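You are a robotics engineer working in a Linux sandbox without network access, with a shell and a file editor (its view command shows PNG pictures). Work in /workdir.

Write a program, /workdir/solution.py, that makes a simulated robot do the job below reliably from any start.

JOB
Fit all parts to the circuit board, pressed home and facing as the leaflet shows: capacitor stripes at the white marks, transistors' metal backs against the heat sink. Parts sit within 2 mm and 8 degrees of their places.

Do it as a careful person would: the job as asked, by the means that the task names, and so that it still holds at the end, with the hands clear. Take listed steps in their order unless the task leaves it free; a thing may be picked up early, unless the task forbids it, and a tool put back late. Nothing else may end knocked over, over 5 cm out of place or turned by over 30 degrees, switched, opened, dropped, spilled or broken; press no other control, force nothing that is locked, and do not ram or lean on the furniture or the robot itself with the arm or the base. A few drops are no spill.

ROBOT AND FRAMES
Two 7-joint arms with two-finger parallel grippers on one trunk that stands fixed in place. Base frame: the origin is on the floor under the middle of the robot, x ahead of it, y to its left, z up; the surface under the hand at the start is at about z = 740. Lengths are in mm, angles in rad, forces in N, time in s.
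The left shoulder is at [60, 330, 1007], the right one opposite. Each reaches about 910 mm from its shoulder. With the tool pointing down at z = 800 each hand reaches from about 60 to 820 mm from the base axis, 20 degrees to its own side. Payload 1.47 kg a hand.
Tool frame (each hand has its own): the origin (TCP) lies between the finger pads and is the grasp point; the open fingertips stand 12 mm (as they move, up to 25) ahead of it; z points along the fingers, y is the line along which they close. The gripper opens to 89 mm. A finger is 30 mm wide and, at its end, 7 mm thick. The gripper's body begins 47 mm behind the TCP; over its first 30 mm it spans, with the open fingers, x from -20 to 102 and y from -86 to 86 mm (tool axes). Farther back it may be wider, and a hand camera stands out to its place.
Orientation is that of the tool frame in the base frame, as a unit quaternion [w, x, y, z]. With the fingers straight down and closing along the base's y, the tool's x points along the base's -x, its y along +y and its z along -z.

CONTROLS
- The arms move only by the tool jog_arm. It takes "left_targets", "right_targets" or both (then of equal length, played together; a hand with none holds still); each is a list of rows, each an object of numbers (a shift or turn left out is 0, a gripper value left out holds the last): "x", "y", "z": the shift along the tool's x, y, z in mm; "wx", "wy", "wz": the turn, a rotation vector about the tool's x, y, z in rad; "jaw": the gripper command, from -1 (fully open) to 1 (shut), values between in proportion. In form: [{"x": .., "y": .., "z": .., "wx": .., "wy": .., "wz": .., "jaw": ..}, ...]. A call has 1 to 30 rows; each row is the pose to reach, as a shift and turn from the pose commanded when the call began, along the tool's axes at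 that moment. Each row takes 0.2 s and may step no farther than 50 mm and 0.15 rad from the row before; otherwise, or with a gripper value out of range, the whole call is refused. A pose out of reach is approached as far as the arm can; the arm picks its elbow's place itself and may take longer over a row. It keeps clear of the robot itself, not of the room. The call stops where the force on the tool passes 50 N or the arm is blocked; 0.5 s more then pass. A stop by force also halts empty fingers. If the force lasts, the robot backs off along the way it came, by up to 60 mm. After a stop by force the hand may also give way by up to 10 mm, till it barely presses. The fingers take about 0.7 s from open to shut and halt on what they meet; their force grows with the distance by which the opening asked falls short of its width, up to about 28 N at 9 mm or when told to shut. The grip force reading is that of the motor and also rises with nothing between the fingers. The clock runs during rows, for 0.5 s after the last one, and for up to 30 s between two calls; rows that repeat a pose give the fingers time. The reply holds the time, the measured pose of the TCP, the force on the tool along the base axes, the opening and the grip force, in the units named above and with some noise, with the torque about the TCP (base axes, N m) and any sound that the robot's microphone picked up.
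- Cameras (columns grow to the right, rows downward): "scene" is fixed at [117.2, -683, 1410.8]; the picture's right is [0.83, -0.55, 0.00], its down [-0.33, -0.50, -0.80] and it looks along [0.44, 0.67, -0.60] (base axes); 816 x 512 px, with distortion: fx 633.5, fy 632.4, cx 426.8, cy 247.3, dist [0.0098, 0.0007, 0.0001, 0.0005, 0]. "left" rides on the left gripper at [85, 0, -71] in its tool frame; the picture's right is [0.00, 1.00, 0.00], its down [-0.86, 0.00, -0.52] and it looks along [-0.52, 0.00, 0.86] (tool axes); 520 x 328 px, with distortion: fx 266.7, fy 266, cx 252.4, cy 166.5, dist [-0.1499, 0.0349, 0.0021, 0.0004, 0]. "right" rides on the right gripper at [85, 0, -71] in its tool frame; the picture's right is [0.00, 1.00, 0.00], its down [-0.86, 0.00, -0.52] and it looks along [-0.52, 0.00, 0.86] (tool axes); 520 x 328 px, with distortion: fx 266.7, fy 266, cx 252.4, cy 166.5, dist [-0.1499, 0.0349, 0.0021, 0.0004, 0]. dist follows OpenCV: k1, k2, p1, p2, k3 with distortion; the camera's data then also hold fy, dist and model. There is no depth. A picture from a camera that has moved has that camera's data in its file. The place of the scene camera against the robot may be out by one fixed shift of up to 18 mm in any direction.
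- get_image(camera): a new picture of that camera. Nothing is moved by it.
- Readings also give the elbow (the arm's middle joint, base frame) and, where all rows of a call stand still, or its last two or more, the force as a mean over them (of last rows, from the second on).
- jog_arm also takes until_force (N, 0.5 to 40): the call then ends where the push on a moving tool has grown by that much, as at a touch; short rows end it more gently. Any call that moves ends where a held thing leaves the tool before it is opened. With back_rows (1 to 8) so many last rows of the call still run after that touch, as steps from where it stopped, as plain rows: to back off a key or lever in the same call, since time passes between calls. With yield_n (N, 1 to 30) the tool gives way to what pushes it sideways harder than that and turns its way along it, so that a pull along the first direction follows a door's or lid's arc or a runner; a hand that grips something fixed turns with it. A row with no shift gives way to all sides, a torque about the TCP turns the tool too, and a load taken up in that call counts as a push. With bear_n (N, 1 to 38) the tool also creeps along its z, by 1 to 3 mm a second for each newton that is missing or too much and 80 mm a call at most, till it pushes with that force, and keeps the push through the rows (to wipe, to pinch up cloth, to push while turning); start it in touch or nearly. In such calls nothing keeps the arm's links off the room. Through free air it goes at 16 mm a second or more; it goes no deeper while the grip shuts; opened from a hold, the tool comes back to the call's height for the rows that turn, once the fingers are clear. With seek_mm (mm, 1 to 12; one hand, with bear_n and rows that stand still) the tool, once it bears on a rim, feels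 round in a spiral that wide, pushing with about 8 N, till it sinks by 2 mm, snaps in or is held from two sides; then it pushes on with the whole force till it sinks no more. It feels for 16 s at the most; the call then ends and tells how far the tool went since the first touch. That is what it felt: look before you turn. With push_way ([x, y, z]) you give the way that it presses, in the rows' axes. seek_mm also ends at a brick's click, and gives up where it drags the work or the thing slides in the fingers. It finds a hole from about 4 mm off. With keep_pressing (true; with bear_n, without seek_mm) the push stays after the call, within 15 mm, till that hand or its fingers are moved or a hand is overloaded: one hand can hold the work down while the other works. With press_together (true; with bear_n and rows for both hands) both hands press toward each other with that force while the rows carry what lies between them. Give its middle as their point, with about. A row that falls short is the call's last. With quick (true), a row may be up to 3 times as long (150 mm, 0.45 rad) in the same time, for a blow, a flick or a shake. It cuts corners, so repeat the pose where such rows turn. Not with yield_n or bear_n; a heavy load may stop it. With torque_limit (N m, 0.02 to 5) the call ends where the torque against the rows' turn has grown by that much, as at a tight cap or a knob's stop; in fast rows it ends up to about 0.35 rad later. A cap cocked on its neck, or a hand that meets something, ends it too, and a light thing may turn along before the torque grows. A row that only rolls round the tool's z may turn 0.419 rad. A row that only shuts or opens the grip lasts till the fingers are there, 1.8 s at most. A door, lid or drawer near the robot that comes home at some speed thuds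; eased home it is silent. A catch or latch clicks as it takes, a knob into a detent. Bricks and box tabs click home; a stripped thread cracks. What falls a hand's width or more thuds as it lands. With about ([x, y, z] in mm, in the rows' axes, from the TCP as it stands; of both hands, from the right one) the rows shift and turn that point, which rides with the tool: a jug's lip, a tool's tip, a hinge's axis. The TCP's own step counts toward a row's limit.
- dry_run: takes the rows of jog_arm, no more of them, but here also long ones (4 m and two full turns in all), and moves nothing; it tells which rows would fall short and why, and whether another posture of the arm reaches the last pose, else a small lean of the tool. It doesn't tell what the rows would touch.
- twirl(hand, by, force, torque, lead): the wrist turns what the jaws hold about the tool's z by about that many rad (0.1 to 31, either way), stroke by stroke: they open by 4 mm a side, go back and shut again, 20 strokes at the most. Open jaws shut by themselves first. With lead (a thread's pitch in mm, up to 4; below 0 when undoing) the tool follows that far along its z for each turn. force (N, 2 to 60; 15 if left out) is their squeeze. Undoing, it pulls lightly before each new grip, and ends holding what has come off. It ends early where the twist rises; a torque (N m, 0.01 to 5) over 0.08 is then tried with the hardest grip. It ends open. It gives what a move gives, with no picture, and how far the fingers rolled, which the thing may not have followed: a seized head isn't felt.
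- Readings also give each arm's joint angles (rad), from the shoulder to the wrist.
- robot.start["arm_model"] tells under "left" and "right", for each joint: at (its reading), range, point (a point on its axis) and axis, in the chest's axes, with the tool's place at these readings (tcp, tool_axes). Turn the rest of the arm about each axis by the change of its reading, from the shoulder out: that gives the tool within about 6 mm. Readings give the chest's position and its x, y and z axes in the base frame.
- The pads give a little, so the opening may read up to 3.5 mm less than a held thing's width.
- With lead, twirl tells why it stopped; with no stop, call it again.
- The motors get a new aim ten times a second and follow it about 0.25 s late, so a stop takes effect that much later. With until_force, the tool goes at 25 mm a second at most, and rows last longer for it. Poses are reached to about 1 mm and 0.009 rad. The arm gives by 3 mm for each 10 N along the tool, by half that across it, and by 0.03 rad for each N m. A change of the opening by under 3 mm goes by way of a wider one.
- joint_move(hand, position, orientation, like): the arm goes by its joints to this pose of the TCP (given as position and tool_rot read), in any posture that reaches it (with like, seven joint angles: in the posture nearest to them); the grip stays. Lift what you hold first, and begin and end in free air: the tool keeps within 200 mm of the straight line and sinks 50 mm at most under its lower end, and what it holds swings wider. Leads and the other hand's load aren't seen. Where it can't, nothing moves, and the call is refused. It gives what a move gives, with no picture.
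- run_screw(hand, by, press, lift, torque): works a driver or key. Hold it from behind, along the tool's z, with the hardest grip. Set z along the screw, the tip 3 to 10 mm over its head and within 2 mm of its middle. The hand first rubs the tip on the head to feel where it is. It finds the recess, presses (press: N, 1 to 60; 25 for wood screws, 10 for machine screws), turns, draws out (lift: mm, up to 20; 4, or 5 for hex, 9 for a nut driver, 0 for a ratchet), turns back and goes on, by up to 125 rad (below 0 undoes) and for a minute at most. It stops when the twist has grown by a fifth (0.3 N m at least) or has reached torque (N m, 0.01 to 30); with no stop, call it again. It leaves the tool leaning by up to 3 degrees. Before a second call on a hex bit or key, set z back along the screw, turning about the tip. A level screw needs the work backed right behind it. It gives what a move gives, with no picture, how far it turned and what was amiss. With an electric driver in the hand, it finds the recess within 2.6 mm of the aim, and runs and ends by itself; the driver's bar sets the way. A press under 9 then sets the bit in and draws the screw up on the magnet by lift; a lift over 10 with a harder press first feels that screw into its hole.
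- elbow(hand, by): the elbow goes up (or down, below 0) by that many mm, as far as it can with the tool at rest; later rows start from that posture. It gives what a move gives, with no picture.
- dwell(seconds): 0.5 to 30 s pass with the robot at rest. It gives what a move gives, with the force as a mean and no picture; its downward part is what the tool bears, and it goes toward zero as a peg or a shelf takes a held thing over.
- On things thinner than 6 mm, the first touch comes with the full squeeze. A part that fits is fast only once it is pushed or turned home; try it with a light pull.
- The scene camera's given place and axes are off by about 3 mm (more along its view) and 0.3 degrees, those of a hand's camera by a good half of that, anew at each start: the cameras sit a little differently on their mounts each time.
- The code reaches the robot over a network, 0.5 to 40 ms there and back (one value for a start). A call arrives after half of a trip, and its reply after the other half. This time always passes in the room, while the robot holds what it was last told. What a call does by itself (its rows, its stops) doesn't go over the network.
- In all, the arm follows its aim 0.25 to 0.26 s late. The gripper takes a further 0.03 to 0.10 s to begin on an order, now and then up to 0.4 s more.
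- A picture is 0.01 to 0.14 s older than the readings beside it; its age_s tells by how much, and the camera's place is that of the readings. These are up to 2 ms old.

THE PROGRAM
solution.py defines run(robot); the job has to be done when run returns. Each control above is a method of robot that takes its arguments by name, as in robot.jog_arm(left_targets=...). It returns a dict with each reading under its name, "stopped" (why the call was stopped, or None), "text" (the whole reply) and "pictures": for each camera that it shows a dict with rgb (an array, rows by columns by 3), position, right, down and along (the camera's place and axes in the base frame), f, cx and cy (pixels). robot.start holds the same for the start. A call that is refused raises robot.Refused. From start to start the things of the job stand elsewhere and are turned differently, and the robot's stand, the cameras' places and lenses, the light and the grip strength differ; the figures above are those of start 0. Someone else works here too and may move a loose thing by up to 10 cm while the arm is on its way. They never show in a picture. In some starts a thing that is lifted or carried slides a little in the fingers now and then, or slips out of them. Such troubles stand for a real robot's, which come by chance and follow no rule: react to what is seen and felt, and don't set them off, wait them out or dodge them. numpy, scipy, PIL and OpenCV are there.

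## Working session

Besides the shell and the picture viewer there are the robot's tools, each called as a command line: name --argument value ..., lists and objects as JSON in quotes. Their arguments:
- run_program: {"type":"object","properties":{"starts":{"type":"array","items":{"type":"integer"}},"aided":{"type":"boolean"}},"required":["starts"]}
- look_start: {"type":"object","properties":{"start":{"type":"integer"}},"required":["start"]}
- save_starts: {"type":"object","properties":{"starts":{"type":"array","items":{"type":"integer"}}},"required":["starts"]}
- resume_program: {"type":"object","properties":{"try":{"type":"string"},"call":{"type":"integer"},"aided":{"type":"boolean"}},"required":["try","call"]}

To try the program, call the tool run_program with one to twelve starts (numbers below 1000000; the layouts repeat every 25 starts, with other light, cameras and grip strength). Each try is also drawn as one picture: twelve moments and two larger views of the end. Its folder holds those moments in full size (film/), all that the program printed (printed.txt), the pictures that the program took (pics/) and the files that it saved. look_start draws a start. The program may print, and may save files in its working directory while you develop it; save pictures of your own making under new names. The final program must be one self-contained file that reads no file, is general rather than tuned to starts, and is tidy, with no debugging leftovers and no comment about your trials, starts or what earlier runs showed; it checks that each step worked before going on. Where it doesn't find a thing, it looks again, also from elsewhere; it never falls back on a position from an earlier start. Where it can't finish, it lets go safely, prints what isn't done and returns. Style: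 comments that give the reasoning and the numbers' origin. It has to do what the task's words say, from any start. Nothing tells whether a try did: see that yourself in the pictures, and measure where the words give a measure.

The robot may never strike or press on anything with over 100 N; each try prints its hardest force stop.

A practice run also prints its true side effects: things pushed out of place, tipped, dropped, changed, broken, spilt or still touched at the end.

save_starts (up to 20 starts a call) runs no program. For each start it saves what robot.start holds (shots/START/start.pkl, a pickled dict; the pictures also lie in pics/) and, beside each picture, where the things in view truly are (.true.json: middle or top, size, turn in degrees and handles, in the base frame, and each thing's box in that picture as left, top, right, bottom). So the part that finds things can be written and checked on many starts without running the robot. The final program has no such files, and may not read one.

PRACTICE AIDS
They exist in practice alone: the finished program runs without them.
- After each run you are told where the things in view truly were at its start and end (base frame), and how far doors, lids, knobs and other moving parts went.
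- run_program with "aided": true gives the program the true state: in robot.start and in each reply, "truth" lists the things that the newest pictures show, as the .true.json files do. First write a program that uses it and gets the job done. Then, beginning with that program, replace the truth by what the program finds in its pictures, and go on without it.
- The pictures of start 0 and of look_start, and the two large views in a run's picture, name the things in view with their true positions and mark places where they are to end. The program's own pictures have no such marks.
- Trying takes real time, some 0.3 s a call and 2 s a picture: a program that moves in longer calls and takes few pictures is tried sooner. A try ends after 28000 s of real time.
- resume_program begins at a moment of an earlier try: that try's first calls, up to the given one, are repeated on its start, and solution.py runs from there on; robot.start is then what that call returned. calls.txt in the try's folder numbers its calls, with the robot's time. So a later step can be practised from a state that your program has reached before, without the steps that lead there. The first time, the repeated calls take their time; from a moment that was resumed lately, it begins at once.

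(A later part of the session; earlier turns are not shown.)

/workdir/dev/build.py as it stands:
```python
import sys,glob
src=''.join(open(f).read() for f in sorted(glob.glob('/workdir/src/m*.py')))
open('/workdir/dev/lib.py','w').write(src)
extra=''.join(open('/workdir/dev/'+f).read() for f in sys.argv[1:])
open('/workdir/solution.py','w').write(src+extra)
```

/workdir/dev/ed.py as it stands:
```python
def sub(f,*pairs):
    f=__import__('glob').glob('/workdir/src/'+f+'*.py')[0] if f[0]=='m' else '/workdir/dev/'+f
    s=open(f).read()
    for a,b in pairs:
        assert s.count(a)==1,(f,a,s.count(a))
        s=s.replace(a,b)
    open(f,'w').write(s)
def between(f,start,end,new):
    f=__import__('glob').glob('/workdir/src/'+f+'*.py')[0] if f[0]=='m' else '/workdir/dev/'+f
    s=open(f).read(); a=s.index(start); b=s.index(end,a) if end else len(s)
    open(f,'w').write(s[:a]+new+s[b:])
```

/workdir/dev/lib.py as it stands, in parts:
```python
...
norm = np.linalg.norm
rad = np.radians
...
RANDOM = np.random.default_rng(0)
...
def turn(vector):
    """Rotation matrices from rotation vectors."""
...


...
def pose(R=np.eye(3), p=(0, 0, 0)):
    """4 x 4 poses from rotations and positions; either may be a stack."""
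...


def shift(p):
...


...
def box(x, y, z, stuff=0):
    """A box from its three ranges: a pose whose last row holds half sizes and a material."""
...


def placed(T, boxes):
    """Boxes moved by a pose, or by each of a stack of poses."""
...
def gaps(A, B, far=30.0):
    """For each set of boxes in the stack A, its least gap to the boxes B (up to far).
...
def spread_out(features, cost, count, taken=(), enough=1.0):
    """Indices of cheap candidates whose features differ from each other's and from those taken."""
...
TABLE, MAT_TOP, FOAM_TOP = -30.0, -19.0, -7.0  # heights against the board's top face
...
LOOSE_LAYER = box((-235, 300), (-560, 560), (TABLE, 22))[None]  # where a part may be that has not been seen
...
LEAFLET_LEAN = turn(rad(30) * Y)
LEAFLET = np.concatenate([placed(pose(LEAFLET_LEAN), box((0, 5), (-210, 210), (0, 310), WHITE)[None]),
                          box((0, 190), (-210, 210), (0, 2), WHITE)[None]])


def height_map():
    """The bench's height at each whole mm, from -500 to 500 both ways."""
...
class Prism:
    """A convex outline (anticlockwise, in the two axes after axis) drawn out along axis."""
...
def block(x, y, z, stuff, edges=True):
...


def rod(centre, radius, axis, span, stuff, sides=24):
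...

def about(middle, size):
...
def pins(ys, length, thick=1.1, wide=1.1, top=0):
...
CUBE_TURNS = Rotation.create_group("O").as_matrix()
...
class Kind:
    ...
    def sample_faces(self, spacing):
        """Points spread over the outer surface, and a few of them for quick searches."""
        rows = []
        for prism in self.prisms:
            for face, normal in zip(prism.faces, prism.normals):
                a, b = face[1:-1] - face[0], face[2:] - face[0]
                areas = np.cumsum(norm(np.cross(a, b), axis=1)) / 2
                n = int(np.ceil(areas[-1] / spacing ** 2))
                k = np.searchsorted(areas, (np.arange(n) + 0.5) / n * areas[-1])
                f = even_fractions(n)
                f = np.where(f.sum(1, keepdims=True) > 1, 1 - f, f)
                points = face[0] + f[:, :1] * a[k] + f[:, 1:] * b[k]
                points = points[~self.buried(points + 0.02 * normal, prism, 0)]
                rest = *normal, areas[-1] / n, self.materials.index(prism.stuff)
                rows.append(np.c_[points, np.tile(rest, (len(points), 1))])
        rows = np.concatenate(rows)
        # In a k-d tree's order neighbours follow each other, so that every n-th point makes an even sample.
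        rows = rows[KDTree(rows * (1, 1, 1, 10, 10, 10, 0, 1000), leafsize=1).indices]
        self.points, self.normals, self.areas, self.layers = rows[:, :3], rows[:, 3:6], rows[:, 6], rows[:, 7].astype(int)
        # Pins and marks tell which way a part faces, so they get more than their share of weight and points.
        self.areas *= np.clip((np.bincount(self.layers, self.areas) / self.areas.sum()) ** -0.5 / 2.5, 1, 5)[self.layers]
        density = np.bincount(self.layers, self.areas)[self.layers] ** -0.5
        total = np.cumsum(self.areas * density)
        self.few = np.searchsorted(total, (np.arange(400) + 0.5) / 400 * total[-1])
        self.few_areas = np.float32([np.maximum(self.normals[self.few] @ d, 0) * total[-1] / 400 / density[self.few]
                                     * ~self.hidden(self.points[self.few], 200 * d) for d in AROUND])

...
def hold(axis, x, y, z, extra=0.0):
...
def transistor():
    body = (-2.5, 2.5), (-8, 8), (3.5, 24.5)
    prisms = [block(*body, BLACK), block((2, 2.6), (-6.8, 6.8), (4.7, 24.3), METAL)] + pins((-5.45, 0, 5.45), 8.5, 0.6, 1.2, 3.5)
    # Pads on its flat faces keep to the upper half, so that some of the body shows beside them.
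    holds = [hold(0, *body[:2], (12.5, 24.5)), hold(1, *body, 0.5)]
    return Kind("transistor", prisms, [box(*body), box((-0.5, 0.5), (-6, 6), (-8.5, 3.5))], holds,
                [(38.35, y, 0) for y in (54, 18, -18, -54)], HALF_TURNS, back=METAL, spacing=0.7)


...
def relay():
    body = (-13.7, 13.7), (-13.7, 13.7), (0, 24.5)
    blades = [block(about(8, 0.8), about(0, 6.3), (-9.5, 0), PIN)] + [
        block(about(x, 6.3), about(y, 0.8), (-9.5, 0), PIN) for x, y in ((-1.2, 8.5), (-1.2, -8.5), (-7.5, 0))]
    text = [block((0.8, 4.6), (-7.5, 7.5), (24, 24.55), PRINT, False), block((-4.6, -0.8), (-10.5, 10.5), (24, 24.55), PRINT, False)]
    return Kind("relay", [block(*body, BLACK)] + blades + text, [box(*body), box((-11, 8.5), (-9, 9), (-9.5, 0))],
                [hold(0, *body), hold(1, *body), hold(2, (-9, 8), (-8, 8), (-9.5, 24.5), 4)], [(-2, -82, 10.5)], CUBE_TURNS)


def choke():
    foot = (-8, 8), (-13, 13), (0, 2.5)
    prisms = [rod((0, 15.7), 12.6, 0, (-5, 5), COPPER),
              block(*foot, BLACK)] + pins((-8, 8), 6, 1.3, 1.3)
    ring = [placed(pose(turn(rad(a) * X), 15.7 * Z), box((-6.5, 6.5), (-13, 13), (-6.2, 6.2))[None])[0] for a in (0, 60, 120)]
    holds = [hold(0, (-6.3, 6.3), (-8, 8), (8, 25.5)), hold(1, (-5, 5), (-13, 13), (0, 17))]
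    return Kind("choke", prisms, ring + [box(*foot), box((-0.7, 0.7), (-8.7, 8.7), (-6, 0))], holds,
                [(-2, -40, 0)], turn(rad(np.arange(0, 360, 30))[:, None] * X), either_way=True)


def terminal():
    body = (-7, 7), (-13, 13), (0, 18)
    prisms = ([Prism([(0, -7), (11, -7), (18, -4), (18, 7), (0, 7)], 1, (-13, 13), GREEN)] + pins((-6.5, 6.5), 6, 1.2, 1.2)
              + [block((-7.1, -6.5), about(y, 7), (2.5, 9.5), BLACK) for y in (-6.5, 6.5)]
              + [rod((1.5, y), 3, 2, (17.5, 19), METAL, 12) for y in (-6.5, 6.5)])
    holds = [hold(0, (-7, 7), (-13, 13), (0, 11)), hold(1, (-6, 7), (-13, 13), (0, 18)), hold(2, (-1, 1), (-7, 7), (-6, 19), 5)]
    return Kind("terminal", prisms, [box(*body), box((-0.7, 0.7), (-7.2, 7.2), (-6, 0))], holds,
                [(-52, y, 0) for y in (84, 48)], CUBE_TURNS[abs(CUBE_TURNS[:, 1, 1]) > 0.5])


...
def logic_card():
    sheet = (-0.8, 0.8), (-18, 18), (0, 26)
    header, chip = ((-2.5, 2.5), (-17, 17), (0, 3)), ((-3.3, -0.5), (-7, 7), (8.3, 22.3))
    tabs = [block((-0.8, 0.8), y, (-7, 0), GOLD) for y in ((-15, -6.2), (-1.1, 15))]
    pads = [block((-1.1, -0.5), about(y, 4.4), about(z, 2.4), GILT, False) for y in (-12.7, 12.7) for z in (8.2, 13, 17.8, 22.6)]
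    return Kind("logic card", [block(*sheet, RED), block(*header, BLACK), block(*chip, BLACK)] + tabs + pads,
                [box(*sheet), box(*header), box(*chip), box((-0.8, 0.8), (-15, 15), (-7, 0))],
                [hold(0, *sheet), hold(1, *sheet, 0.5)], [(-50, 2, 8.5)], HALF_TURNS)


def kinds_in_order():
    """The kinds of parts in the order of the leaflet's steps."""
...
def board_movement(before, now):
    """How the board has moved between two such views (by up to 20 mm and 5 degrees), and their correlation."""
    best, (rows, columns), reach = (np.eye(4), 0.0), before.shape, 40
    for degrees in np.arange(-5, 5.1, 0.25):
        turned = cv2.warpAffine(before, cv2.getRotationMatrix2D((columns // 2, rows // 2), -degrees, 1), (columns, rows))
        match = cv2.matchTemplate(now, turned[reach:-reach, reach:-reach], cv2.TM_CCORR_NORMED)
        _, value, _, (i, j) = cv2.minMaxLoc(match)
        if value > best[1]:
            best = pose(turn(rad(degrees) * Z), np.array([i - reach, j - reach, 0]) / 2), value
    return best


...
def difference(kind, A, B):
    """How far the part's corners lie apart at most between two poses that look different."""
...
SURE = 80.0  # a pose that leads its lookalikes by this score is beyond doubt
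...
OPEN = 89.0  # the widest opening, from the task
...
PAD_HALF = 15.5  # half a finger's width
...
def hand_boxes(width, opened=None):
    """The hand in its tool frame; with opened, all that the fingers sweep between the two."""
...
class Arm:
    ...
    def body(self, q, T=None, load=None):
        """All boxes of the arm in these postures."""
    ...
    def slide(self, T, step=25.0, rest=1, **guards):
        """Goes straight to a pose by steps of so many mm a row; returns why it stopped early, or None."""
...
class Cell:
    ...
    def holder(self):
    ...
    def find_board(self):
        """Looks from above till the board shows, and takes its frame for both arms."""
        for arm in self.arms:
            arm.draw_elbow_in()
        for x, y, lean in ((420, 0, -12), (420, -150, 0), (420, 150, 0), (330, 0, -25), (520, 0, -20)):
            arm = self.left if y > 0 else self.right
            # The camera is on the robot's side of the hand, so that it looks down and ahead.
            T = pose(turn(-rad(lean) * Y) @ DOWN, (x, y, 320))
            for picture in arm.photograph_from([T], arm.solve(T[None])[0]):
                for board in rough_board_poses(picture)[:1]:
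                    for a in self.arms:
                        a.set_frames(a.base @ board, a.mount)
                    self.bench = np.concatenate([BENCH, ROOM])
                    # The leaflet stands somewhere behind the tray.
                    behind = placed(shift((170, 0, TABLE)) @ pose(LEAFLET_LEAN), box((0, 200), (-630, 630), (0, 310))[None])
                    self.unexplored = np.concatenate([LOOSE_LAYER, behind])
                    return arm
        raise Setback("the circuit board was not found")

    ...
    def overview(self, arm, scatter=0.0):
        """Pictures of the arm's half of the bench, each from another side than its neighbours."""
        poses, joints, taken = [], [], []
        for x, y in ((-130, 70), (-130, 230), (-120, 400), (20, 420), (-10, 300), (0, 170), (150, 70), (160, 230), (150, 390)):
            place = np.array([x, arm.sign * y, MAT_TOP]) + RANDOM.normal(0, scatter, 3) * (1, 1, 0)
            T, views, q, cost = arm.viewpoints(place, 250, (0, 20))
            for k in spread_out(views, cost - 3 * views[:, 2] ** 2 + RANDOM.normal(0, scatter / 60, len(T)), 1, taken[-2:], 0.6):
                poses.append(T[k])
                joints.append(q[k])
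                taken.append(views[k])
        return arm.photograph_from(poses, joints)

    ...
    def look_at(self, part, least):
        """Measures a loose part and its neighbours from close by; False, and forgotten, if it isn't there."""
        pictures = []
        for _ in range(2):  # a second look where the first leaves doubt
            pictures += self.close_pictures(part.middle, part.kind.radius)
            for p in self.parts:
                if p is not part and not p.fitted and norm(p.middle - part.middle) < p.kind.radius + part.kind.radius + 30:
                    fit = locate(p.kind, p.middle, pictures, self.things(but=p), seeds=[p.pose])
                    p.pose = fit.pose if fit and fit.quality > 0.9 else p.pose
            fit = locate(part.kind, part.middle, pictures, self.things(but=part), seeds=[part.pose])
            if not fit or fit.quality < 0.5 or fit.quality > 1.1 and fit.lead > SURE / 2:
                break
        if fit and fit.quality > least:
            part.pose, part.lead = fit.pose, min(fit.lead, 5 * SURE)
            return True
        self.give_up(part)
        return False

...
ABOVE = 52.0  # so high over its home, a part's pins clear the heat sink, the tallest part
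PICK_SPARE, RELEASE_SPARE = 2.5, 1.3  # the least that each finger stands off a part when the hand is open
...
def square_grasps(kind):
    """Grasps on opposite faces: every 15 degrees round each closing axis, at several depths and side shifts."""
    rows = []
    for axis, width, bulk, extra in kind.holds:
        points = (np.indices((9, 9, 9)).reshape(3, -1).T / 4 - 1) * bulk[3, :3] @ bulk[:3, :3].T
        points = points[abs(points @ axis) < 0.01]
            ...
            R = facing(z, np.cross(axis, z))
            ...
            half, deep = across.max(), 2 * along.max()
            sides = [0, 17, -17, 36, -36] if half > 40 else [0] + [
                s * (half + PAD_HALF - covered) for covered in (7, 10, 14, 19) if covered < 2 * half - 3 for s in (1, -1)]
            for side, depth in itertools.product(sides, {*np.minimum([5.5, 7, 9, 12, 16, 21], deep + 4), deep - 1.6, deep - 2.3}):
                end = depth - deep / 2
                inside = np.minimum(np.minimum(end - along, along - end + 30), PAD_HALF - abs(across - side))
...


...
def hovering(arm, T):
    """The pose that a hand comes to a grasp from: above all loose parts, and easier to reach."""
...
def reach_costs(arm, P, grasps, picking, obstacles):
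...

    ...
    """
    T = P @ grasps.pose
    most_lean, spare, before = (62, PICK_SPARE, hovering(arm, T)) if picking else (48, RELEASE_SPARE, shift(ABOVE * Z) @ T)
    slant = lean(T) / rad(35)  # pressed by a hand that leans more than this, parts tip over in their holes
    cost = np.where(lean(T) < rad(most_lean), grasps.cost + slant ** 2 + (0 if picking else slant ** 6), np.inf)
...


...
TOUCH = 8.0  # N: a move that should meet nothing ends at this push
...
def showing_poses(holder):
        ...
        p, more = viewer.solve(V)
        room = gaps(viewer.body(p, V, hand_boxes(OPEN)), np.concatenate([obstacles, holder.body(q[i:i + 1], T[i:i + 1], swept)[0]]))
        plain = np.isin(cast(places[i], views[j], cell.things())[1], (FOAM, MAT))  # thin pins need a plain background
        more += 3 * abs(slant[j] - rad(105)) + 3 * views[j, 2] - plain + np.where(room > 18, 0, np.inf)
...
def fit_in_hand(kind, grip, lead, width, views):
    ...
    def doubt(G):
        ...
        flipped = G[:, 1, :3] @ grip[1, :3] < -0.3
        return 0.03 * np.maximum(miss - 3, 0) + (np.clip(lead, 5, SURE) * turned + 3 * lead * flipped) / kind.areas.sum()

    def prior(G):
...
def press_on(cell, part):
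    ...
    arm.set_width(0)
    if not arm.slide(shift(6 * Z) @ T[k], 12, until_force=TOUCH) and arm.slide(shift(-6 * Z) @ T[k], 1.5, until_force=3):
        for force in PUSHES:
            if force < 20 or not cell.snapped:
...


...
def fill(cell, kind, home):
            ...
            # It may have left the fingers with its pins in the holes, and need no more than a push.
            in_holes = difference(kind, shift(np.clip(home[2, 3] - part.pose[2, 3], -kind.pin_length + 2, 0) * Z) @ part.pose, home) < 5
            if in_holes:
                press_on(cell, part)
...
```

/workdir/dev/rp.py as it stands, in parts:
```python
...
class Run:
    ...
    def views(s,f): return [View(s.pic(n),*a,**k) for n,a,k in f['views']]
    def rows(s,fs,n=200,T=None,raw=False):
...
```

```bash
cd /workdir; cat > /tmp/e2.py <<'EOF'
import sys; sys.path.insert(0,'/workdir/dev')
from ed import *
sub('m2',
("        self.points, self.normals, self.areas, self.layers = rows[:, :3], rows[:, 3:6], rows[:, 6], rows[:, 7].astype(int)\n",
 "        self.points, self.normals, self.areas = rows[:, :3], rows[:, 3:6], rows[:, 6]\n        self.layers = rows[:, 7].astype(int)  # which of its materials each point is of\n"),
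("        self.areas *= np.clip((np.bincount(self.layers, self.areas) / self.areas.sum()) ** -0.5 / 2.5, 1, 5)[self.layers]\n",
 "        shares = np.bincount(self.layers, self.areas) / self.areas.sum()\n        self.areas *= np.clip(shares ** -0.5 / 2.5, 1, 5)[self.layers]\n"),
("    prisms = [block(*body, BLACK), block((2, 2.6), (-6.8, 6.8), (4.7, 24.3), METAL)] + pins((-5.45, 0, 5.45), 8.5, 0.6, 1.2, 3.5)\n",
 "    plate = block((2, 2.6), (-6.8, 6.8), (4.7, 24.3), METAL)\n    prisms = [block(*body, BLACK), plate] + pins((-5.45, 0, 5.45), 8.5, 0.6, 1.2, 3.5)\n"),
("    text = [block((0.8, 4.6), (-7.5, 7.5), (24, 24.55), PRINT, False), block((-4.6, -0.8), (-10.5, 10.5), (24, 24.55), PRINT, False)]\n",
 "    text = [block(about(x, 3.8), about(0, length), (24, 24.55), PRINT, False) for x, length in ((2.7, 15), (-2.7, 21))]\n    holds = [hold(0, *body), hold(1, *body), hold(2, (-9, 8), (-8, 8), (-9.5, 24.5), 4)]\n"),
("                [hold(0, *body), hold(1, *body), hold(2, (-9, 8), (-8, 8), (-9.5, 24.5), 4)], [(-2, -82, 10.5)], CUBE_TURNS)","                holds, [(-2, -82, 10.5)], CUBE_TURNS)"),
("    ring = [placed(pose(turn(rad(a) * X), 15.7 * Z), box((-6.5, 6.5), (-13, 13), (-6.2, 6.2))[None])[0] for a in (0, 60, 120)]\n",
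 "    slab = box((-6.5, 6.5), (-13, 13), (-6.2, 6.2))\n    ring = [placed(pose(turn(rad(a) * X), 15.7 * Z), slab[None])[0] for a in (0, 60, 120)]\n"),
("    prisms = [rod((0, 15.7), 12.6, 0, (-5, 5), COPPER),\n              block(*foot, BLACK)] + pins","    prisms = [rod((0, 15.7), 12.6, 0, (-5, 5), COPPER), block(*foot, BLACK)] + pins"),
("    prisms = ([Prism([(0, -7), (11, -7), (18, -4), (18, 7), (0, 7)], 1, (-13, 13), GREEN)] + pins((-6.5, 6.5), 6, 1.2, 1.2)\n",
 "    prisms = ([Prism([(0, -7), (11, -7), (18, -4), (18, 7), (0, 7)], 1, (-13, 13), GREEN)]\n              + pins((-6.5, 6.5), 6, 1.2, 1.2)\n"),
("hold(1, (-6, 7), (-13, 13), (0, 18)), hold(2, (-1, 1)","hold(1, (-6, 7), (-13, 13), (0, 18)),\n             hold(2, (-1, 1)"),
("GILT, False) for y in (-12.7, 12.7)","GILT, False)\n            for y in (-12.7, 12.7)"))
sub('m3',("        turned = cv2.warpAffine(before, cv2.getRotationMatrix2D((columns // 2, rows // 2), -degrees, 1), (columns, rows))\n",
 "        turning = cv2.getRotationMatrix2D((columns // 2, rows // 2), -degrees, 1)\n        turned = cv2.warpAffine(before, turning, (columns, rows))\n"))
sub('m6',
("""                    # The leaflet stands somewhere behind the tray.
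                    behind = placed(shift((170, 0, TABLE)) @ pose(LEAFLET_LEAN), box((0, 200), (-630, 630), (0, 310))[None])
                    self.unexplored = np.concatenate([LOOSE_LAYER, behind])
""","""                    self.unexplored = np.concatenate([LOOSE_LAYER, LEAFLET_ROOM])
"""),
("        for x, y in ((-130, 70), (-130, 230), (-120, 400), (20, 420), (-10, 300), (0, 170), (150, 70), (160, 230), (150, 390)):",
 "        for x, y in ((-130, 70), (-130, 230), (-120, 400), (20, 420), (-10, 300), (0, 170),\n                     (150, 70), (160, 230), (150, 390)):"),
("            for k in spread_out(views, cost - 3 * views[:, 2] ** 2 + RANDOM.normal(0, scatter / 60, len(T)), 1, taken[-2:], 0.6):",
 "            cost += RANDOM.normal(0, scatter / 60, len(T)) - 3 * views[:, 2] ** 2  # steep views are best\n            for k in spread_out(views, cost, 1, taken[-2:], 0.6):"),
("                if p is not part and not p.fitted and norm(p.middle - part.middle) < p.kind.radius + part.kind.radius + 30:",
 "                near = norm(p.middle - part.middle) < p.kind.radius + part.kind.radius + 30\n                if near and p is not part and not p.fitted:"))
sub('m1',("""(0, 2), WHITE)[None]])
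""","""(0, 2), WHITE)[None]])
# Till it is found, it may stand anywhere behind the tray.
LEAFLET_ROOM = placed(pose(LEAFLET_LEAN, (170, 0, TABLE)), box((0, 200), (-630, 630), (0, 310))[None])
"""))
sub('m7',
("""            sides = [0, 17, -17, 36, -36] if half > 40 else [0] + [
                s * (half + PAD_HALF - covered) for covered in (7, 10, 14, 19) if covered < 2 * half - 3 for s in (1, -1)]
            for side, depth in itertools.product(sides, {*np.minimum([5.5, 7, 9, 12, 16, 21], deep + 4), deep - 1.6, deep - 2.3}):
""","""            partly = [half + PAD_HALF - covered for covered in (7, 10, 14, 19) if covered < 2 * half - 3]
            sides = [0] + [s * by for by in ((17, 36) if half > 40 else partly) for s in (1, -1)]
            depths = {*np.minimum([5.5, 7, 9, 12, 16, 21], deep + 4), deep - 1.6, deep - 2.3}
            for side, depth in itertools.product(sides, depths):
"""),
("    most_lean, spare, before = (62, PICK_SPARE, hovering(arm, T)) if picking else (48, RELEASE_SPARE, shift(ABOVE * Z) @ T)\n",
 "    most_lean, spare = (62, PICK_SPARE) if picking else (48, RELEASE_SPARE)\n    before = hovering(arm, T) if picking else shift(ABOVE * Z) @ T\n"))
sub('m8',
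("        room = gaps(viewer.body(p, V, hand_boxes(OPEN)), np.concatenate([obstacles, holder.body(q[i:i + 1], T[i:i + 1], swept)[0]]))\n",
 "        holding = holder.body(q[i:i + 1], T[i:i + 1], swept)[0]\n        room = gaps(viewer.body(p, V, hand_boxes(OPEN)), np.concatenate([obstacles, holding]))\n"),
("        return 0.03 * np.maximum(miss - 3, 0) + (np.clip(lead, 5, SURE) * turned + 3 * lead * flipped) / kind.areas.sum()\n",
 "        surprise = np.clip(lead, 5, SURE) * turned + 3 * lead * flipped\n        return 0.03 * np.maximum(miss - 3, 0) + surprise / kind.areas.sum()\n"),
("    if not arm.slide(shift(6 * Z) @ T[k], 12, until_force=TOUCH) and arm.slide(shift(-6 * Z) @ T[k], 1.5, until_force=3):\n",
 "    too_high = arm.slide(shift(6 * Z) @ T[k], 12, until_force=TOUCH)\n    if not too_high and arm.slide(shift(-6 * Z) @ T[k], 1.5, until_force=3):\n"),
("            in_holes = difference(kind, shift(np.clip(home[2, 3] - part.pose[2, 3], -kind.pin_length + 2, 0) * Z) @ part.pose, home) < 5\n",
 "            proud = np.clip(part.pose[2, 3] - home[2, 3], 0, kind.pin_length - 2)\n            in_holes = difference(kind, shift(-proud * Z) @ part.pose, home) < 5\n"))
EOF
python3 /tmp/e2.py; for f in src/m*.py; do awk -v f=$f 'length>120{print f":"NR": "$0}' $f; done
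export OMP_NUM_THREADS=1 OPENBLAS_NUM_THREADS=1; python3 dev/build.py x_dev.py; cd dev; python3 -c "
import lib
K=lib.kinds_in_order()
for k in K: print(k.name,len(lib.square_grasps(k)),len(k.points),round(k.areas.sum()))
"; cat /tmp/src_023/m*.py > /tmp/lib023.py; cd /tmp; python3 -c "
import lib023 as lib
K=lib.kinds_in_order()
for k in K: print(k.name,len(lib.square_grasps(k)),len(k.points),round(k.areas.sum()))
"; df -h /workdir | tail -1; du -sh /workdir/runs
```

```text
transistor 3752 2422 1207
heat sink 1188 4686 19255
capacitor 19008 3597 3700
relay 6576 4740 5005
choke 3192 2886 2988
terminal 5732 2198 2436
yellow fuse 5480 2369 2385
orange fuse 5480 2369 2385
logic card 1908 2938 3049
transistor 3752 2422 1207
heat sink 1188 4686 19255
capacitor 19008 3597 3700
relay 6576 4740 5005
choke 3192 2886 2988
terminal 5732 2198 2436
yellow fuse 5480 2369 2385
orange fuse 5480 2369 2385
logic card 1908 2938 3049
/dev/vda        252G  3.7G   78G   5% /
1.9G	/workdir/runs
```

run_program --starts '[105,122,111,124,100,104,107,110,112,115]' --aided true

```text
start 105: the program ran to its end; ended at 3059 s after 1819 calls; force stops 0; side effects: none; picture: runs/024_start105/film.png
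truly, at the start (base frame, mm): power transistor middle [540.0, 286.0, 771.0], turned -90.0 degrees; power transistor middle [540.0, 238.0, 771.0], turned -90.0 degrees; power transistor middle [540.0, 190.0, 771.0], turned 90.0 degrees; power transistor middle [540.0, 142.0, 771.0], turned -90.0 degrees; heat sink middle [610.0, 211.0, 778.0], turned -90.0 degrees; capacitor middle [605.0, -229.0, 776.0], turned -90.0 degrees; capacitor middle [708.0, -284.0, 759.0], turned 95.0 degrees; capacitor middle [583.0, -423.0, 752.0], turned -174.0 degrees; choke coil middle [389.0, -61.0, 759.0], turned -145.0 degrees; relay middle [413.0, -186.0, 768.0], turned 170.0 degrees; screw terminal middle [352.0, 44.0, 758.0], turned 90.0 degrees; screw terminal middle [508.0, 342.0, 747.0], turned -98.0 degrees; logic card middle [474.0, 146.0, 772.0], turned -90.0 degrees; orange blade fuse middle [401.0, -386.0, 755.0], turned 30.0 degrees; yellow blade fuse middle [542.0, -437.0, 744.0], turned -94.0 degrees; circuit board fixture middle [545.0, -39.0, 766.0], turned -90.0 degrees
truly, at the end (base frame, mm): power transistor middle [586.0, -92.0, 778.0], turned -89.0 degrees; power transistor middle [584.0, 207.0, 765.0], turned -34.0 degrees; power transistor middle [585.0, -20.0, 778.0], turned -89.0 degrees; power transistor middle [585.0, 16.0, 778.0], turned -89.0 degrees; heat sink middle [599.0, -38.0, 785.0], turned -89.0 degrees; capacitor middle [544.0, 42.0, 783.0], turned -89.0 degrees; capacitor middle [545.0, 3.0, 783.0], turned -89.0 degrees; capacitor middle [545.0, -38.0, 783.0], turned -89.0 degrees; choke coil middle [545.0, -79.0, 781.0], turned -89.0 degrees; relay middle [546.0, -120.0, 788.0], turned -90.0 degrees; screw terminal middle [495.0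, 9.0, 776.0], turned -89.0 degrees; screw terminal middle [494.0, 45.0, 776.0], turned -89.0 degrees; logic card middle [497.0, -37.0, 788.0], turned -89.0 degrees; orange blade fuse middle [497.0, -83.0, 786.0], turned -89.0 degrees; yellow blade fuse middle [498.0, -122.0, 786.0], turned 91.0 degrees
Not fitted: the transistor at [ 38.35 -18.  ] mm from the board's middle; it slipped out of the fingers.
sim 3059 real 2349 cpu 135 MB 312 calls 1819 insp 45 | transistor2@180 inspect: it slipped out of the fingers | transistor3@334 inspect: it slipped out of the fingers | transistor3@518 pull_free: it could not be lifted | transistor3@547 pull_free: it could not be lifted | transistor3@569 pull_free: it could not be lifted | transistor3@605 pull_free: it could not be lifted | transistor3@632 pull_free: it could not be lifted | transistor3@659 pull_free: it could not be lifted | transistor3@686 pull_free: it could not be lifted | transistor3@721 pull_free: it could not be lifted | transistor3@748 pull_free: it could not be lifted | transistor3@777 pull_free: it could not be lifted | transistor4@808 pull_free: it could not be lifted | transistor4@844 pull_free: it could not be lifted | transistor4@865 pull_free: it could not be lifted | BOARD@937[2. 0.] | capacitor2@1201 inspect: it slipped out of the fingers | relay1@1479 inspect: it slipped ou

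start 122: the program ran to its end; ended at 2063 s after 1208 calls; force stops 0; side effects: none; picture: runs/024_start122/film.png
truly, at the start (base frame, mm): power transistor middle [690.0, 386.0, 771.0], turned -90.0 degrees; power transistor middle [690.0, 338.0, 771.0], turned -90.0 degrees; power transistor middle [690.0, 290.0, 771.0], turned 90.0 degrees; power transistor middle [690.0, 242.0, 771.0], turned -90.0 degrees; heat sink middle [760.0, 311.0, 778.0], turned -90.0 degrees; capacitor middle [755.0, -129.0, 776.0], turned -90.0 degrees; capacitor middle [755.0, -189.0, 776.0], turned 0.0 degrees; capacitor middle [773.0, -318.0, 753.0], turned 11.0 degrees; choke coil middle [594.0, -331.0, 748.0], turned 167.0 degrees; relay middle [803.0, -121.0, 769.0], turned 105.0 degrees; screw terminal middle [524.0, 287.0, 758.0], turned -136.0 degrees; screw terminal middle [533.0, 349.0, 758.0], turned -134.0 degrees; logic card middle [624.0, 246.0, 772.0], turned -90.0 degrees; orange blade fuse middle [824.0, -306.0, 752.0], turned -22.0 degrees; yellow blade fuse middle [567.0, 134.0, 755.0], turned -102.0 degrees; burnt brushplate middle [700.0, -760.0, 747.0], turned -78.0 degrees
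truly, at the end (base frame, mm): power transistor middle [734.0, 79.0, 778.0], turned -90.0 degrees; power transistor middle [734.0, 7.0, 778.0], turned -90.0 degrees; power transistor middle [734.0, 43.0, 778.0], turned -90.0 degrees; power transistor middle [734.0, 115.0, 778.0], turned -90.0 degrees; heat sink middle [747.0, 61.0, 785.0], turned -90.0 degrees; capacitor middle [693.0, 61.0, 783.0], turned -90.0 degrees; capacitor middle [693.0, 141.0, 783.0], turned -90.0 degrees; capacitor middle [693.0, 102.0, 783.0], turned -90.0 degrees; choke coil middle [693.0, 21.0, 781.0], turned 90.0 degrees; relay middle [693.0, -21.0, 788.0], turned -90.0 degrees; screw terminal middle [643.0, 109.0, 776.0], turned -90.0 degrees; screw terminal middle [643.0, 145.0, 776.0], turned -90.0 degrees; logic card middle [645.0, 63.0, 788.0], turned -90.0 degrees; orange blade fuse middle [645.0, 17.0, 786.0], turned -90.0 degrees; yellow blade fuse middle [645.0, -22.0, 786.0], turned -90.0 degrees
sim 2063 real 1518 cpu 69 MB 316 calls 1206 insp 34 | capacitor1@460 inspect: it slipped out of the fingers | terminal1@1147 press_home: it slipped out of the fingers | terminal1@1199 inspect: it slipped out of the fingers | terminal1@1246 inspect: it slipped out of the fingers | terminal1@1455 press_home: it slipped out of the fingers | orange fuse1@1854 close_on: the fingers did not close on it as they should

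start 111: the program ran to its end; ended at 2300 s after 1309 calls; force stops 0; side effects: none; picture: runs/024_start111/film.png
truly, at the start (base frame, mm): power transistor middle [490.0, 336.0, 771.0], turned -90.0 degrees; power transistor middle [490.0, 288.0, 771.0], turned -90.0 degrees; power transistor middle [490.0, 240.0, 771.0], turned 90.0 degrees; power transistor middle [490.0, 192.0, 771.0], turned -90.0 degrees; heat sink middle [642.0, 222.0, 758.0], turned 80.0 degrees; capacitor middle [550.0, -203.0, 776.0], turned -78.0 degrees; capacitor middle [638.0, -290.0, 760.0], turned -21.0 degrees; capacitor middle [656.0, -336.0, 759.0], turned 65.0 degrees; choke coil middle [361.0, -273.0, 759.0], turned 144.0 degrees; relay middle [676.0, -287.0, 754.0], turned -136.0 degrees; screw terminal middle [336.0, 64.0, 758.0], turned -111.0 degrees; screw terminal middle [356.0, 342.0, 758.0], turned 83.0 degrees; logic card middle [424.0, 196.0, 772.0], turned -90.0 degrees; orange blade fuse middle [612.0, -167.0, 755.0], turned -100.0 degrees; yellow blade fuse middle [357.0, -115.0, 755.0], turned 145.0 degrees; circuit board fixture middle [495.0, 11.0, 766.0], turned -90.0 degrees
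truly, at the end (base frame, mm): power transistor middle [533.0, -43.0, 778.0], turned -90.0 degrees; power transistor middle [533.0, -7.0, 778.0], turned -90.0 degrees; power transistor middle [533.0, 65.0, 778.0], turned -90.0 degrees; power transistor middle [533.0, 29.0, 778.0], turned -90.0 degrees; heat sink middle [547.0, 11.0, 785.0], turned -90.0 degrees; capacitor middle [493.0, 12.0, 783.0], turned -90.0 degrees; capacitor middle [493.0, 53.0, 784.0], turned -90.0 degrees; capacitor middle [493.0, 90.0, 783.0], turned -90.0 degrees; choke coil middle [493.0, -29.0, 781.0], turned 90.0 degrees; relay middle [493.0, -71.0, 788.0], turned -90.0 degrees; screw terminal middle [443.0, 96.0, 777.0], turned -90.0 degrees; screw terminal middle [443.0, 59.0, 776.0], turned -90.0 degrees; logic card middle [444.0, 13.0, 788.0], turned -90.0 degrees; orange blade fuse middle [445.0, -33.0, 786.0], turned -90.0 degrees; yellow blade fuse middle [445.0, -72.0, 786.0], turned 90.0 degrees
sim 2300 real 1819 cpu 141 MB 332 calls 1309 insp 34 | transistor4@358 press_home: it slipped out of the fingers | transistor4@424 close_on: the fingers did not close on it as they should | transistor4@450 close_on: the fingers did not close on it as they should | transistor4@487 inspect: it slipped out of the fingers | transistor4@518 best_pick: no hand can get at it | transistor4@532 best_pick: no hand can get at it | capacitor1@860 pull_free: it could not be lifted | capacitor1@893 inspect: it slipped out of the fingers | capacitor3@1165 pull_free: it could not be lifted | relay1@1301 inspect: it slipped out of the fingers | terminal1@1590 inspect: it slipped out of the fingers | terminal1@1673 inspect: it slipped out of the fingers

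start 124: the program ran to its end; ended at 1779 s after 1052 calls; force stops 0; side effects: none; picture: runs/024_start124/film.png
truly, at the start (base frame, mm): power transistor middle [440.0, 386.0, 771.0], turned -90.0 degrees; power transistor middle [440.0, 338.0, 771.0], turned -90.0 degrees; power transistor middle [440.0, 290.0, 771.0], turned 90.0 degrees; power transistor middle [440.0, 242.0, 771.0], turned -90.0 degrees; heat sink middle [510.0, 311.0, 778.0], turned -90.0 degrees; capacitor middle [504.0, -105.0, 777.0], turned 90.0 degrees; capacitor middle [603.0, -237.0, 752.0], turned 153.0 degrees; capacitor middle [625.0, -261.0, 752.0], turned -83.0 degrees; choke coil middle [632.0, -1.0, 756.0], turned 27.0 degrees; relay middle [283.0, -358.0, 754.0], turned -69.0 degrees; screw terminal middle [313.0, 318.0, 761.0], turned -74.0 degrees; screw terminal middle [296.0, 277.0, 758.0], turned 23.0 degrees; logic card middle [374.0, 246.0, 772.0], turned -90.0 degrees; orange blade fuse middle [588.0, -167.0, 751.0], turned 11.0 degrees; yellow blade fuse middle [307.0, 111.0, 755.0], turned 41.0 degrees; circuit board fixture middle [445.0, 61.0, 766.0], turned -90.0 degrees
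truly, at the end (base frame, mm): power transistor middle [484.0, 78.0, 778.0], turned -90.0 degrees; power transistor middle [484.0, 43.0, 778.0], turned -90.0 degrees; power transistor middle [484.0, 114.0, 778.0], turned -90.0 degrees; power transistor middle [484.0, 6.0, 778.0], turned -90.0 degrees; heat sink middle [497.0, 60.0, 785.0], turned -90.0 degrees; capacitor middle [443.0, 60.0, 783.0], turned -90.0 degrees; capacitor middle [443.0, 101.0, 783.0], turned -90.0 degrees; capacitor middle [443.0, 140.0, 783.0], turned -90.0 degrees; choke coil middle [443.0, 21.0, 782.0], turned 90.0 degrees; relay middle [443.0, -22.0, 788.0], turned -90.0 degrees; screw terminal middle [393.0, 144.0, 776.0], turned -90.0 degrees; screw terminal middle [393.0, 108.0, 776.0], turned -90.0 degrees; logic card middle [395.0, 62.0, 788.0], turned -90.0 degrees; orange blade fuse middle [395.0, 16.0, 786.0], turned 90.0 degrees; yellow blade fuse middle [395.0, -23.0, 786.0], turned -90.0 degrees; controller job board middle [410.0, 60.0, 751.0], turned -90.0 degrees
sim 1779 real 1461 cpu 77 MB 326 calls 1052 insp 27 | capacitor1@542 pull_free: it could not be lifted | capacitor3@824 pull_free: it slipped out of the fingers | capacitor3@870 pull_free: it could not be lifted | orange fuse1@1527 close_on: the fingers did not close on it as they should

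start 100: the program ran to its end; ended at 1596 s after 928 calls; force stops 0; side effects: none; picture: runs/024_start100/film.png
truly, at the start (base frame, mm): power transistor middle [540.0, 286.0, 771.0], turned -90.0 degrees; power transistor middle [540.0, 238.0, 771.0], turned -90.0 degrees; power transistor middle [540.0, 190.0, 771.0], turned 90.0 degrees; power transistor middle [540.0, 142.0, 771.0], turned -90.0 degrees; heat sink middle [682.0, 232.0, 761.0], turned 74.0 degrees; capacitor middle [701.0, -229.0, 753.0], turned 135.0 degrees; capacitor middle [605.0, -289.0, 776.0], turned 0.0 degrees; capacitor middle [715.0, -327.0, 759.0], turned 110.0 degrees; choke coil middle [402.0, -311.0, 759.0], turned 99.0 degrees; relay middle [429.0, -176.0, 768.0], turned -145.0 degrees; screw terminal middle [441.0, 12.0, 758.0], turned -134.0 degrees; screw terminal middle [363.0, 113.0, 758.0], turned 5.0 degrees; logic card middle [474.0, 146.0, 772.0], turned -90.0 degrees; orange blade fuse middle [409.0, -41.0, 755.0], turned -73.0 degrees; yellow blade fuse middle [663.0, -302.0, 755.0], turned 125.0 degrees; circuit board fixture middle [545.0, -39.0, 766.0], turned -90.0 degrees
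truly, at the end (base frame, mm): power transistor middle [584.0, -93.0, 778.0], turned -90.0 degrees; power transistor middle [584.0, -57.0, 778.0], turned -90.0 degrees; power transistor middle [584.0, 15.0, 778.0], turned -90.0 degrees; power transistor middle [584.0, -21.0, 778.0], turned -90.0 degrees; heat sink middle [597.0, -39.0, 785.0], turned -90.0 degrees; capacitor middle [543.0, 40.0, 783.0], turned -90.0 degrees; capacitor middle [543.0, -38.0, 783.0], turned -90.0 degrees; capacitor middle [543.0, 1.0, 783.0], turned -90.0 degrees; choke coil middle [543.0, -79.0, 781.0], turned -90.0 degrees; relay middle [543.0, -121.0, 788.0], turned -90.0 degrees; screw terminal middle [493.0, 45.0, 776.0], turned -90.0 degrees; screw terminal middle [493.0, 9.0, 776.0], turned -90.0 degrees; logic card middle [495.0, -37.0, 788.0], turned -90.0 degrees; orange blade fuse middle [495.0, -83.0, 786.0], turned -90.0 degrees; yellow blade fuse middle [495.0, -122.0, 786.0], turned -90.0 degrees
sim 1596 real 1242 cpu 55 MB 338 calls 928 insp 25 |

start 104: the program ran to its end; ended at 1607 s after 941 calls; force stops 0; side effects: none; picture: runs/024_start104/film.png
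truly, at the start (base frame, mm): power transistor middle [540.0, 336.0, 771.0], turned -90.0 degrees; power transistor middle [540.0, 288.0, 771.0], turned -90.0 degrees; power transistor middle [540.0, 240.0, 771.0], turned 90.0 degrees; power transistor middle [540.0, 192.0, 771.0], turned -90.0 degrees; heat sink middle [681.0, 313.0, 761.0], turned 108.0 degrees; capacitor middle [724.0, -177.0, 752.0], turned 69.0 degrees; capacitor middle [755.0, -232.0, 753.0], turned 6.0 degrees; capacitor middle [614.0, -381.0, 758.0], turned 126.0 degrees; choke coil middle [492.0, -390.0, 748.0], turned -53.0 degrees; relay middle [362.0, -113.0, 768.0], turned -95.0 degrees; screw terminal middle [664.0, 177.0, 758.0], turned 176.0 degrees; screw terminal middle [405.0, -18.0, 758.0], turned 97.0 degrees; logic card middle [474.0, 196.0, 772.0], turned -90.0 degrees; orange blade fuse middle [691.0, -51.0, 749.0], turned -89.0 degrees; yellow blade fuse middle [403.0, -199.0, 755.0], turned -18.0 degrees; circuit board fixture middle [545.0, 11.0, 766.0], turned -90.0 degrees
truly, at the end (base frame, mm): power transistor middle [584.0, 29.0, 778.0], turned -90.0 degrees; power transistor middle [584.0, -7.0, 778.0], turned -90.0 degrees; power transistor middle [584.0, -43.0, 778.0], turned -90.0 degrees; power transistor middle [584.0, 65.0, 778.0], turned -90.0 degrees; heat sink middle [597.0, 11.0, 785.0], turned -90.0 degrees; capacitor middle [543.0, 51.0, 783.0], turned -90.0 degrees; capacitor middle [543.0, 91.0, 783.0], turned -90.0 degrees; capacitor middle [543.0, 11.0, 783.0], turned -90.0 degrees; choke coil middle [543.0, -29.0, 781.0], turned 90.0 degrees; relay middle [544.0, -71.0, 788.0], turned -91.0 degrees; screw terminal middle [493.0, 59.0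, 776.0], turned -90.0 degrees; screw terminal middle [493.0, 95.0, 776.0], turned -90.0 degrees; logic card middle [495.0, 13.0, 788.0], turned -90.0 degrees; orange blade fuse middle [495.0, -33.0, 786.0], turned -90.0 degrees; yellow blade fuse middle [495.0, -72.0, 786.0], turned 90.0 degrees
sim 1607 real 1189 cpu 55 MB 338 calls 941 insp 24 | terminal1@1130 close_on: the fingers met something on their way

start 107: the program ran to its end; ended at 1606 s after 954 calls; force stops 0; side effects: none; picture: runs/024_start107/film.png
truly, at the start (base frame, mm): power transistor middle [540.0, 386.0, 771.0], turned -90.0 degrees; power transistor middle [540.0, 338.0, 771.0], turned -90.0 degrees; power transistor middle [540.0, 290.0, 771.0], turned 90.0 degrees; power transistor middle [540.0, 242.0, 771.0], turned -90.0 degrees; heat sink middle [694.0, 313.0, 758.0], turned -101.0 degrees; capacitor middle [629.0, -79.0, 763.0], turned -97.0 degrees; capacitor middle [735.0, -99.0, 753.0], turned -174.0 degrees; capacitor middle [692.0, -214.0, 758.0], turned -103.0 degrees; choke coil middle [399.0, -180.0, 759.0], turned 36.0 degrees; relay middle [568.0, -337.0, 754.0], turned -15.0 degrees; screw terminal middle [387.0, 299.0, 758.0], turned -17.0 degrees; screw terminal middle [397.0, 114.0, 758.0], turned 103.0 degrees; logic card middle [474.0, 246.0, 772.0], turned -90.0 degrees; orange blade fuse middle [418.0, 59.0, 755.0], turned -81.0 degrees; yellow blade fuse middle [675.0, 133.0, 755.0], turned -98.0 degrees; circuit board fixture middle [545.0, 61.0, 766.0], turned -90.0 degrees
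truly, at the end (base frame, mm): power transistor middle [584.0, 7.0, 778.0], turned -90.0 degrees; power transistor middle [584.0, 43.0, 778.0], turned -90.0 degrees; power transistor middle [584.0, 79.0, 778.0], turned -90.0 degrees; power transistor middle [584.0, 115.0, 778.0], turned -90.0 degrees; heat sink middle [597.0, 61.0, 785.0], turned -90.0 degrees; capacitor middle [543.0, 141.0, 783.0], turned -90.0 degrees; capacitor middle [543.0, 60.0, 783.0], turned -90.0 degrees; capacitor middle [543.0, 101.0, 783.0], turned -90.0 degrees; choke coil middle [543.0, 21.0, 781.0], turned -90.0 degrees; relay middle [543.0, -21.0, 788.0], turned -90.0 degrees; screw terminal middle [493.0, 109.0, 776.0], turned -90.0 degrees; screw terminal middle [493.0, 145.0, 776.0], turned -90.0 degrees; logic card middle [495.0, 63.0, 788.0], turned -90.0 degrees; orange blade fuse middle [495.0, 17.0, 786.0], turned 90.0 degrees; yellow blade fuse middle [495.0, -22.0, 786.0], turned -90.0 degrees
sim 1606 real 1268 cpu 55 MB 321 calls 953 insp 26 |

start 110: the program ran to its end; ended at 1935 s after 1163 calls; force stops 0; side effects: none; picture: runs/024_start110/film.png
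truly, at the start (base frame, mm): power transistor middle [440.0, 286.0, 771.0], turned -90.0 degrees; power transistor middle [440.0, 238.0, 771.0], turned -90.0 degrees; power transistor middle [440.0, 190.0, 771.0], turned 90.0 degrees; power transistor middle [440.0, 142.0, 771.0], turned -90.0 degrees; heat sink middle [597.0, 185.0, 757.0], turned -94.0 degrees; capacitor middle [599.0, -223.0, 753.0], turned -93.0 degrees; capacitor middle [505.0, -289.0, 776.0], turned 0.0 degrees; capacitor middle [465.0, -433.0, 752.0], turned 103.0 degrees; choke coil middle [606.0, -427.0, 748.0], turned -117.0 degrees; relay middle [627.0, -274.0, 754.0], turned 139.0 degrees; screw terminal middle [463.0, 350.0, 747.0], turned -68.0 degrees; screw terminal middle [373.0, 358.0, 747.0], turned 90.0 degrees; logic card middle [374.0, 146.0, 772.0], turned -90.0 degrees; orange blade fuse middle [312.0, -211.0, 755.0], turned -106.0 degrees; yellow blade fuse middle [318.0, -8.0, 755.0], turned -110.0 degrees; circuit board fixture middle [445.0, -39.0, 766.0], turned -90.0 degrees
truly, at the end (base frame, mm): power transistor middle [484.0, -94.0, 778.0], turned -90.0 degrees; power transistor middle [484.0, -22.0, 778.0], turned -90.0 degrees; power transistor middle [484.0, -57.0, 778.0], turned -90.0 degrees; power transistor middle [484.0, 15.0, 778.0], turned -90.0 degrees; heat sink middle [497.0, -39.0, 785.0], turned -90.0 degrees; capacitor middle [443.0, -39.0, 783.0], turned -90.0 degrees; capacitor middle [443.0, 1.0, 783.0], turned -90.0 degrees; capacitor middle [443.0, 41.0, 783.0], turned -90.0 degrees; choke coil middle [443.0, -79.0, 781.0], turned 90.0 degrees; relay middle [443.0, -121.0, 788.0], turned -90.0 degrees; screw terminal middle [393.0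, 9.0, 776.0], turned -90.0 degrees; screw terminal middle [393.0, 45.0, 776.0], turned -90.0 degrees; logic card middle [395.0, -37.0, 788.0], turned -90.0 degrees; orange blade fuse middle [395.0, -83.0, 786.0], turned -90.0 degrees; yellow blade fuse middle [395.0, -122.0, 786.0], turned -90.0 degrees; circuit board fixture middle [445.0, -39.0, 766.0], turned -90.0 degrees
sim 1935 real 1433 cpu 116 MB 628 calls 1163 insp 27 | terminal2@1226 press_home: it slipped out of the fingers

start 112: the program ran to its end; ended at 1656 s after 982 calls; force stops 0; side effects: none; picture: runs/024_start112/film.png
truly, at the start (base frame, mm): power transistor middle [590.0, 336.0, 771.0], turned -90.0 degrees; power transistor middle [590.0, 288.0, 771.0], turned -90.0 degrees; power transistor middle [590.0, 240.0, 771.0], turned 90.0 degrees; power transistor middle [590.0, 192.0, 771.0], turned -90.0 degrees; heat sink middle [744.0, 320.0, 758.0], turned -108.0 degrees; capacitor middle [765.0, -181.0, 752.0], turned -35.0 degrees; capacitor middle [761.0, -263.0, 753.0], turned -81.0 degrees; capacitor middle [690.0, -381.0, 752.0], turned -14.0 degrees; choke coil middle [739.0, 11.0, 754.0], turned 113.0 degrees; relay middle [464.0, -223.0, 769.0], turned 72.0 degrees; screw terminal middle [535.0, 385.0, 747.0], turned 166.0 degrees; screw terminal middle [472.0, 90.0, 758.0], turned 151.0 degrees; logic card middle [524.0, 196.0, 772.0], turned -90.0 degrees; orange blade fuse middle [531.0, -375.0, 744.0], turned -4.0 degrees; yellow blade fuse middle [635.0, -376.0, 744.0], turned -173.0 degrees; circuit board fixture middle [595.0, 11.0, 766.0], turned -90.0 degrees
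truly, at the end (base frame, mm): power transistor middle [634.0, 29.0, 779.0], turned -90.0 degrees; power transistor middle [634.0, -7.0, 778.0], turned -90.0 degrees; power transistor middle [634.0, -43.0, 778.0], turned -90.0 degrees; power transistor middle [634.0, 65.0, 778.0], turned -90.0 degrees; heat sink middle [647.0, 11.0, 785.0], turned -90.0 degrees; capacitor middle [593.0, 11.0, 783.0], turned -90.0 degrees; capacitor middle [593.0, 92.0, 783.0], turned -90.0 degrees; capacitor middle [593.0, 51.0, 783.0], turned -90.0 degrees; choke coil middle [593.0, -29.0, 781.0], turned -90.0 degrees; relay middle [593.0, -71.0, 788.0], turned -89.0 degrees; screw terminal middle [543.0, 59.0, 776.0], turned -90.0 degrees; screw terminal middle [543.0, 95.0, 776.0], turned -90.0 degrees; logic card middle [545.0, 13.0, 788.0], turned -90.0 degrees; orange blade fuse middle [545.0, -33.0, 786.0], turned 90.0 degrees; yellow blade fuse middle [545.0, -72.0, 786.0], turned -90.0 degrees
sim 1656 real 1234 cpu 61 MB 330 calls 978 insp 25 | heat sink1@442 press_home: it slipped out of the fingers

start 115: the program ran to its end; ended at 1561 s after 895 calls; force stops 0; side effects: none; picture: runs/024_start115/film.png
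truly, at the start (base frame, mm): power transistor middle [540.0, 286.0, 771.0], turned -90.0 degrees; power transistor middle [540.0, 238.0, 771.0], turned -90.0 degrees; power transistor middle [540.0, 190.0, 771.0], turned 90.0 degrees; power transistor middle [540.0, 142.0, 771.0], turned -90.0 degrees; heat sink middle [610.0, 211.0, 778.0], turned -90.0 degrees; capacitor middle [693.0, -263.0, 752.0], turned -90.0 degrees; capacitor middle [670.0, -333.0, 770.0], turned -158.0 degrees; capacitor middle [673.0, -366.0, 768.0], turned 177.0 degrees; choke coil middle [393.0, -6.0, 759.0], turned 71.0 degrees; relay middle [373.0, -301.0, 768.0], turned -15.0 degrees; screw terminal middle [391.0, 302.0, 758.0], turned 126.0 degrees; screw terminal middle [713.0, 185.0, 747.0], turned -71.0 degrees; logic card middle [474.0, 146.0, 772.0], turned -90.0 degrees; orange blade fuse middle [584.0, -421.0, 744.0], turned 85.0 degrees; yellow blade fuse middle [433.0, -9.0, 755.0], turned -148.0 degrees; circuit board fixture middle [545.0, -39.0, 766.0], turned -90.0 degrees
truly, at the end (base frame, mm): power transistor middle [584.0, -93.0, 778.0], turned -90.0 degrees; power transistor middle [584.0, -57.0, 778.0], turned -90.0 degrees; power transistor middle [584.0, -21.0, 778.0], turned -90.0 degrees; power transistor middle [584.0, 15.0, 778.0], turned -90.0 degrees; heat sink middle [597.0, -39.0, 786.0], turned -90.0 degrees; capacitor middle [543.0, -38.0, 783.0], turned -90.0 degrees; capacitor middle [543.0, 0.0, 783.0], turned -90.0 degrees; capacitor middle [543.0, 42.0, 783.0], turned -90.0 degrees; choke coil middle [543.0, -79.0, 781.0], turned 90.0 degrees; relay middle [543.0, -121.0, 788.0], turned -91.0 degrees; screw terminal middle [493.0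, 9.0, 776.0], turned -90.0 degrees; screw terminal middle [493.0, 45.0, 776.0], turned -90.0 degrees; logic card middle [495.0, -37.0, 788.0], turned -90.0 degrees; orange blade fuse middle [495.0, -83.0, 786.0], turned 90.0 degrees; yellow blade fuse middle [495.0, -122.0, 786.0], turned -90.0 degrees
sim 1561 real 1258 cpu 90 MB 806 calls 895 insp 23 |
```

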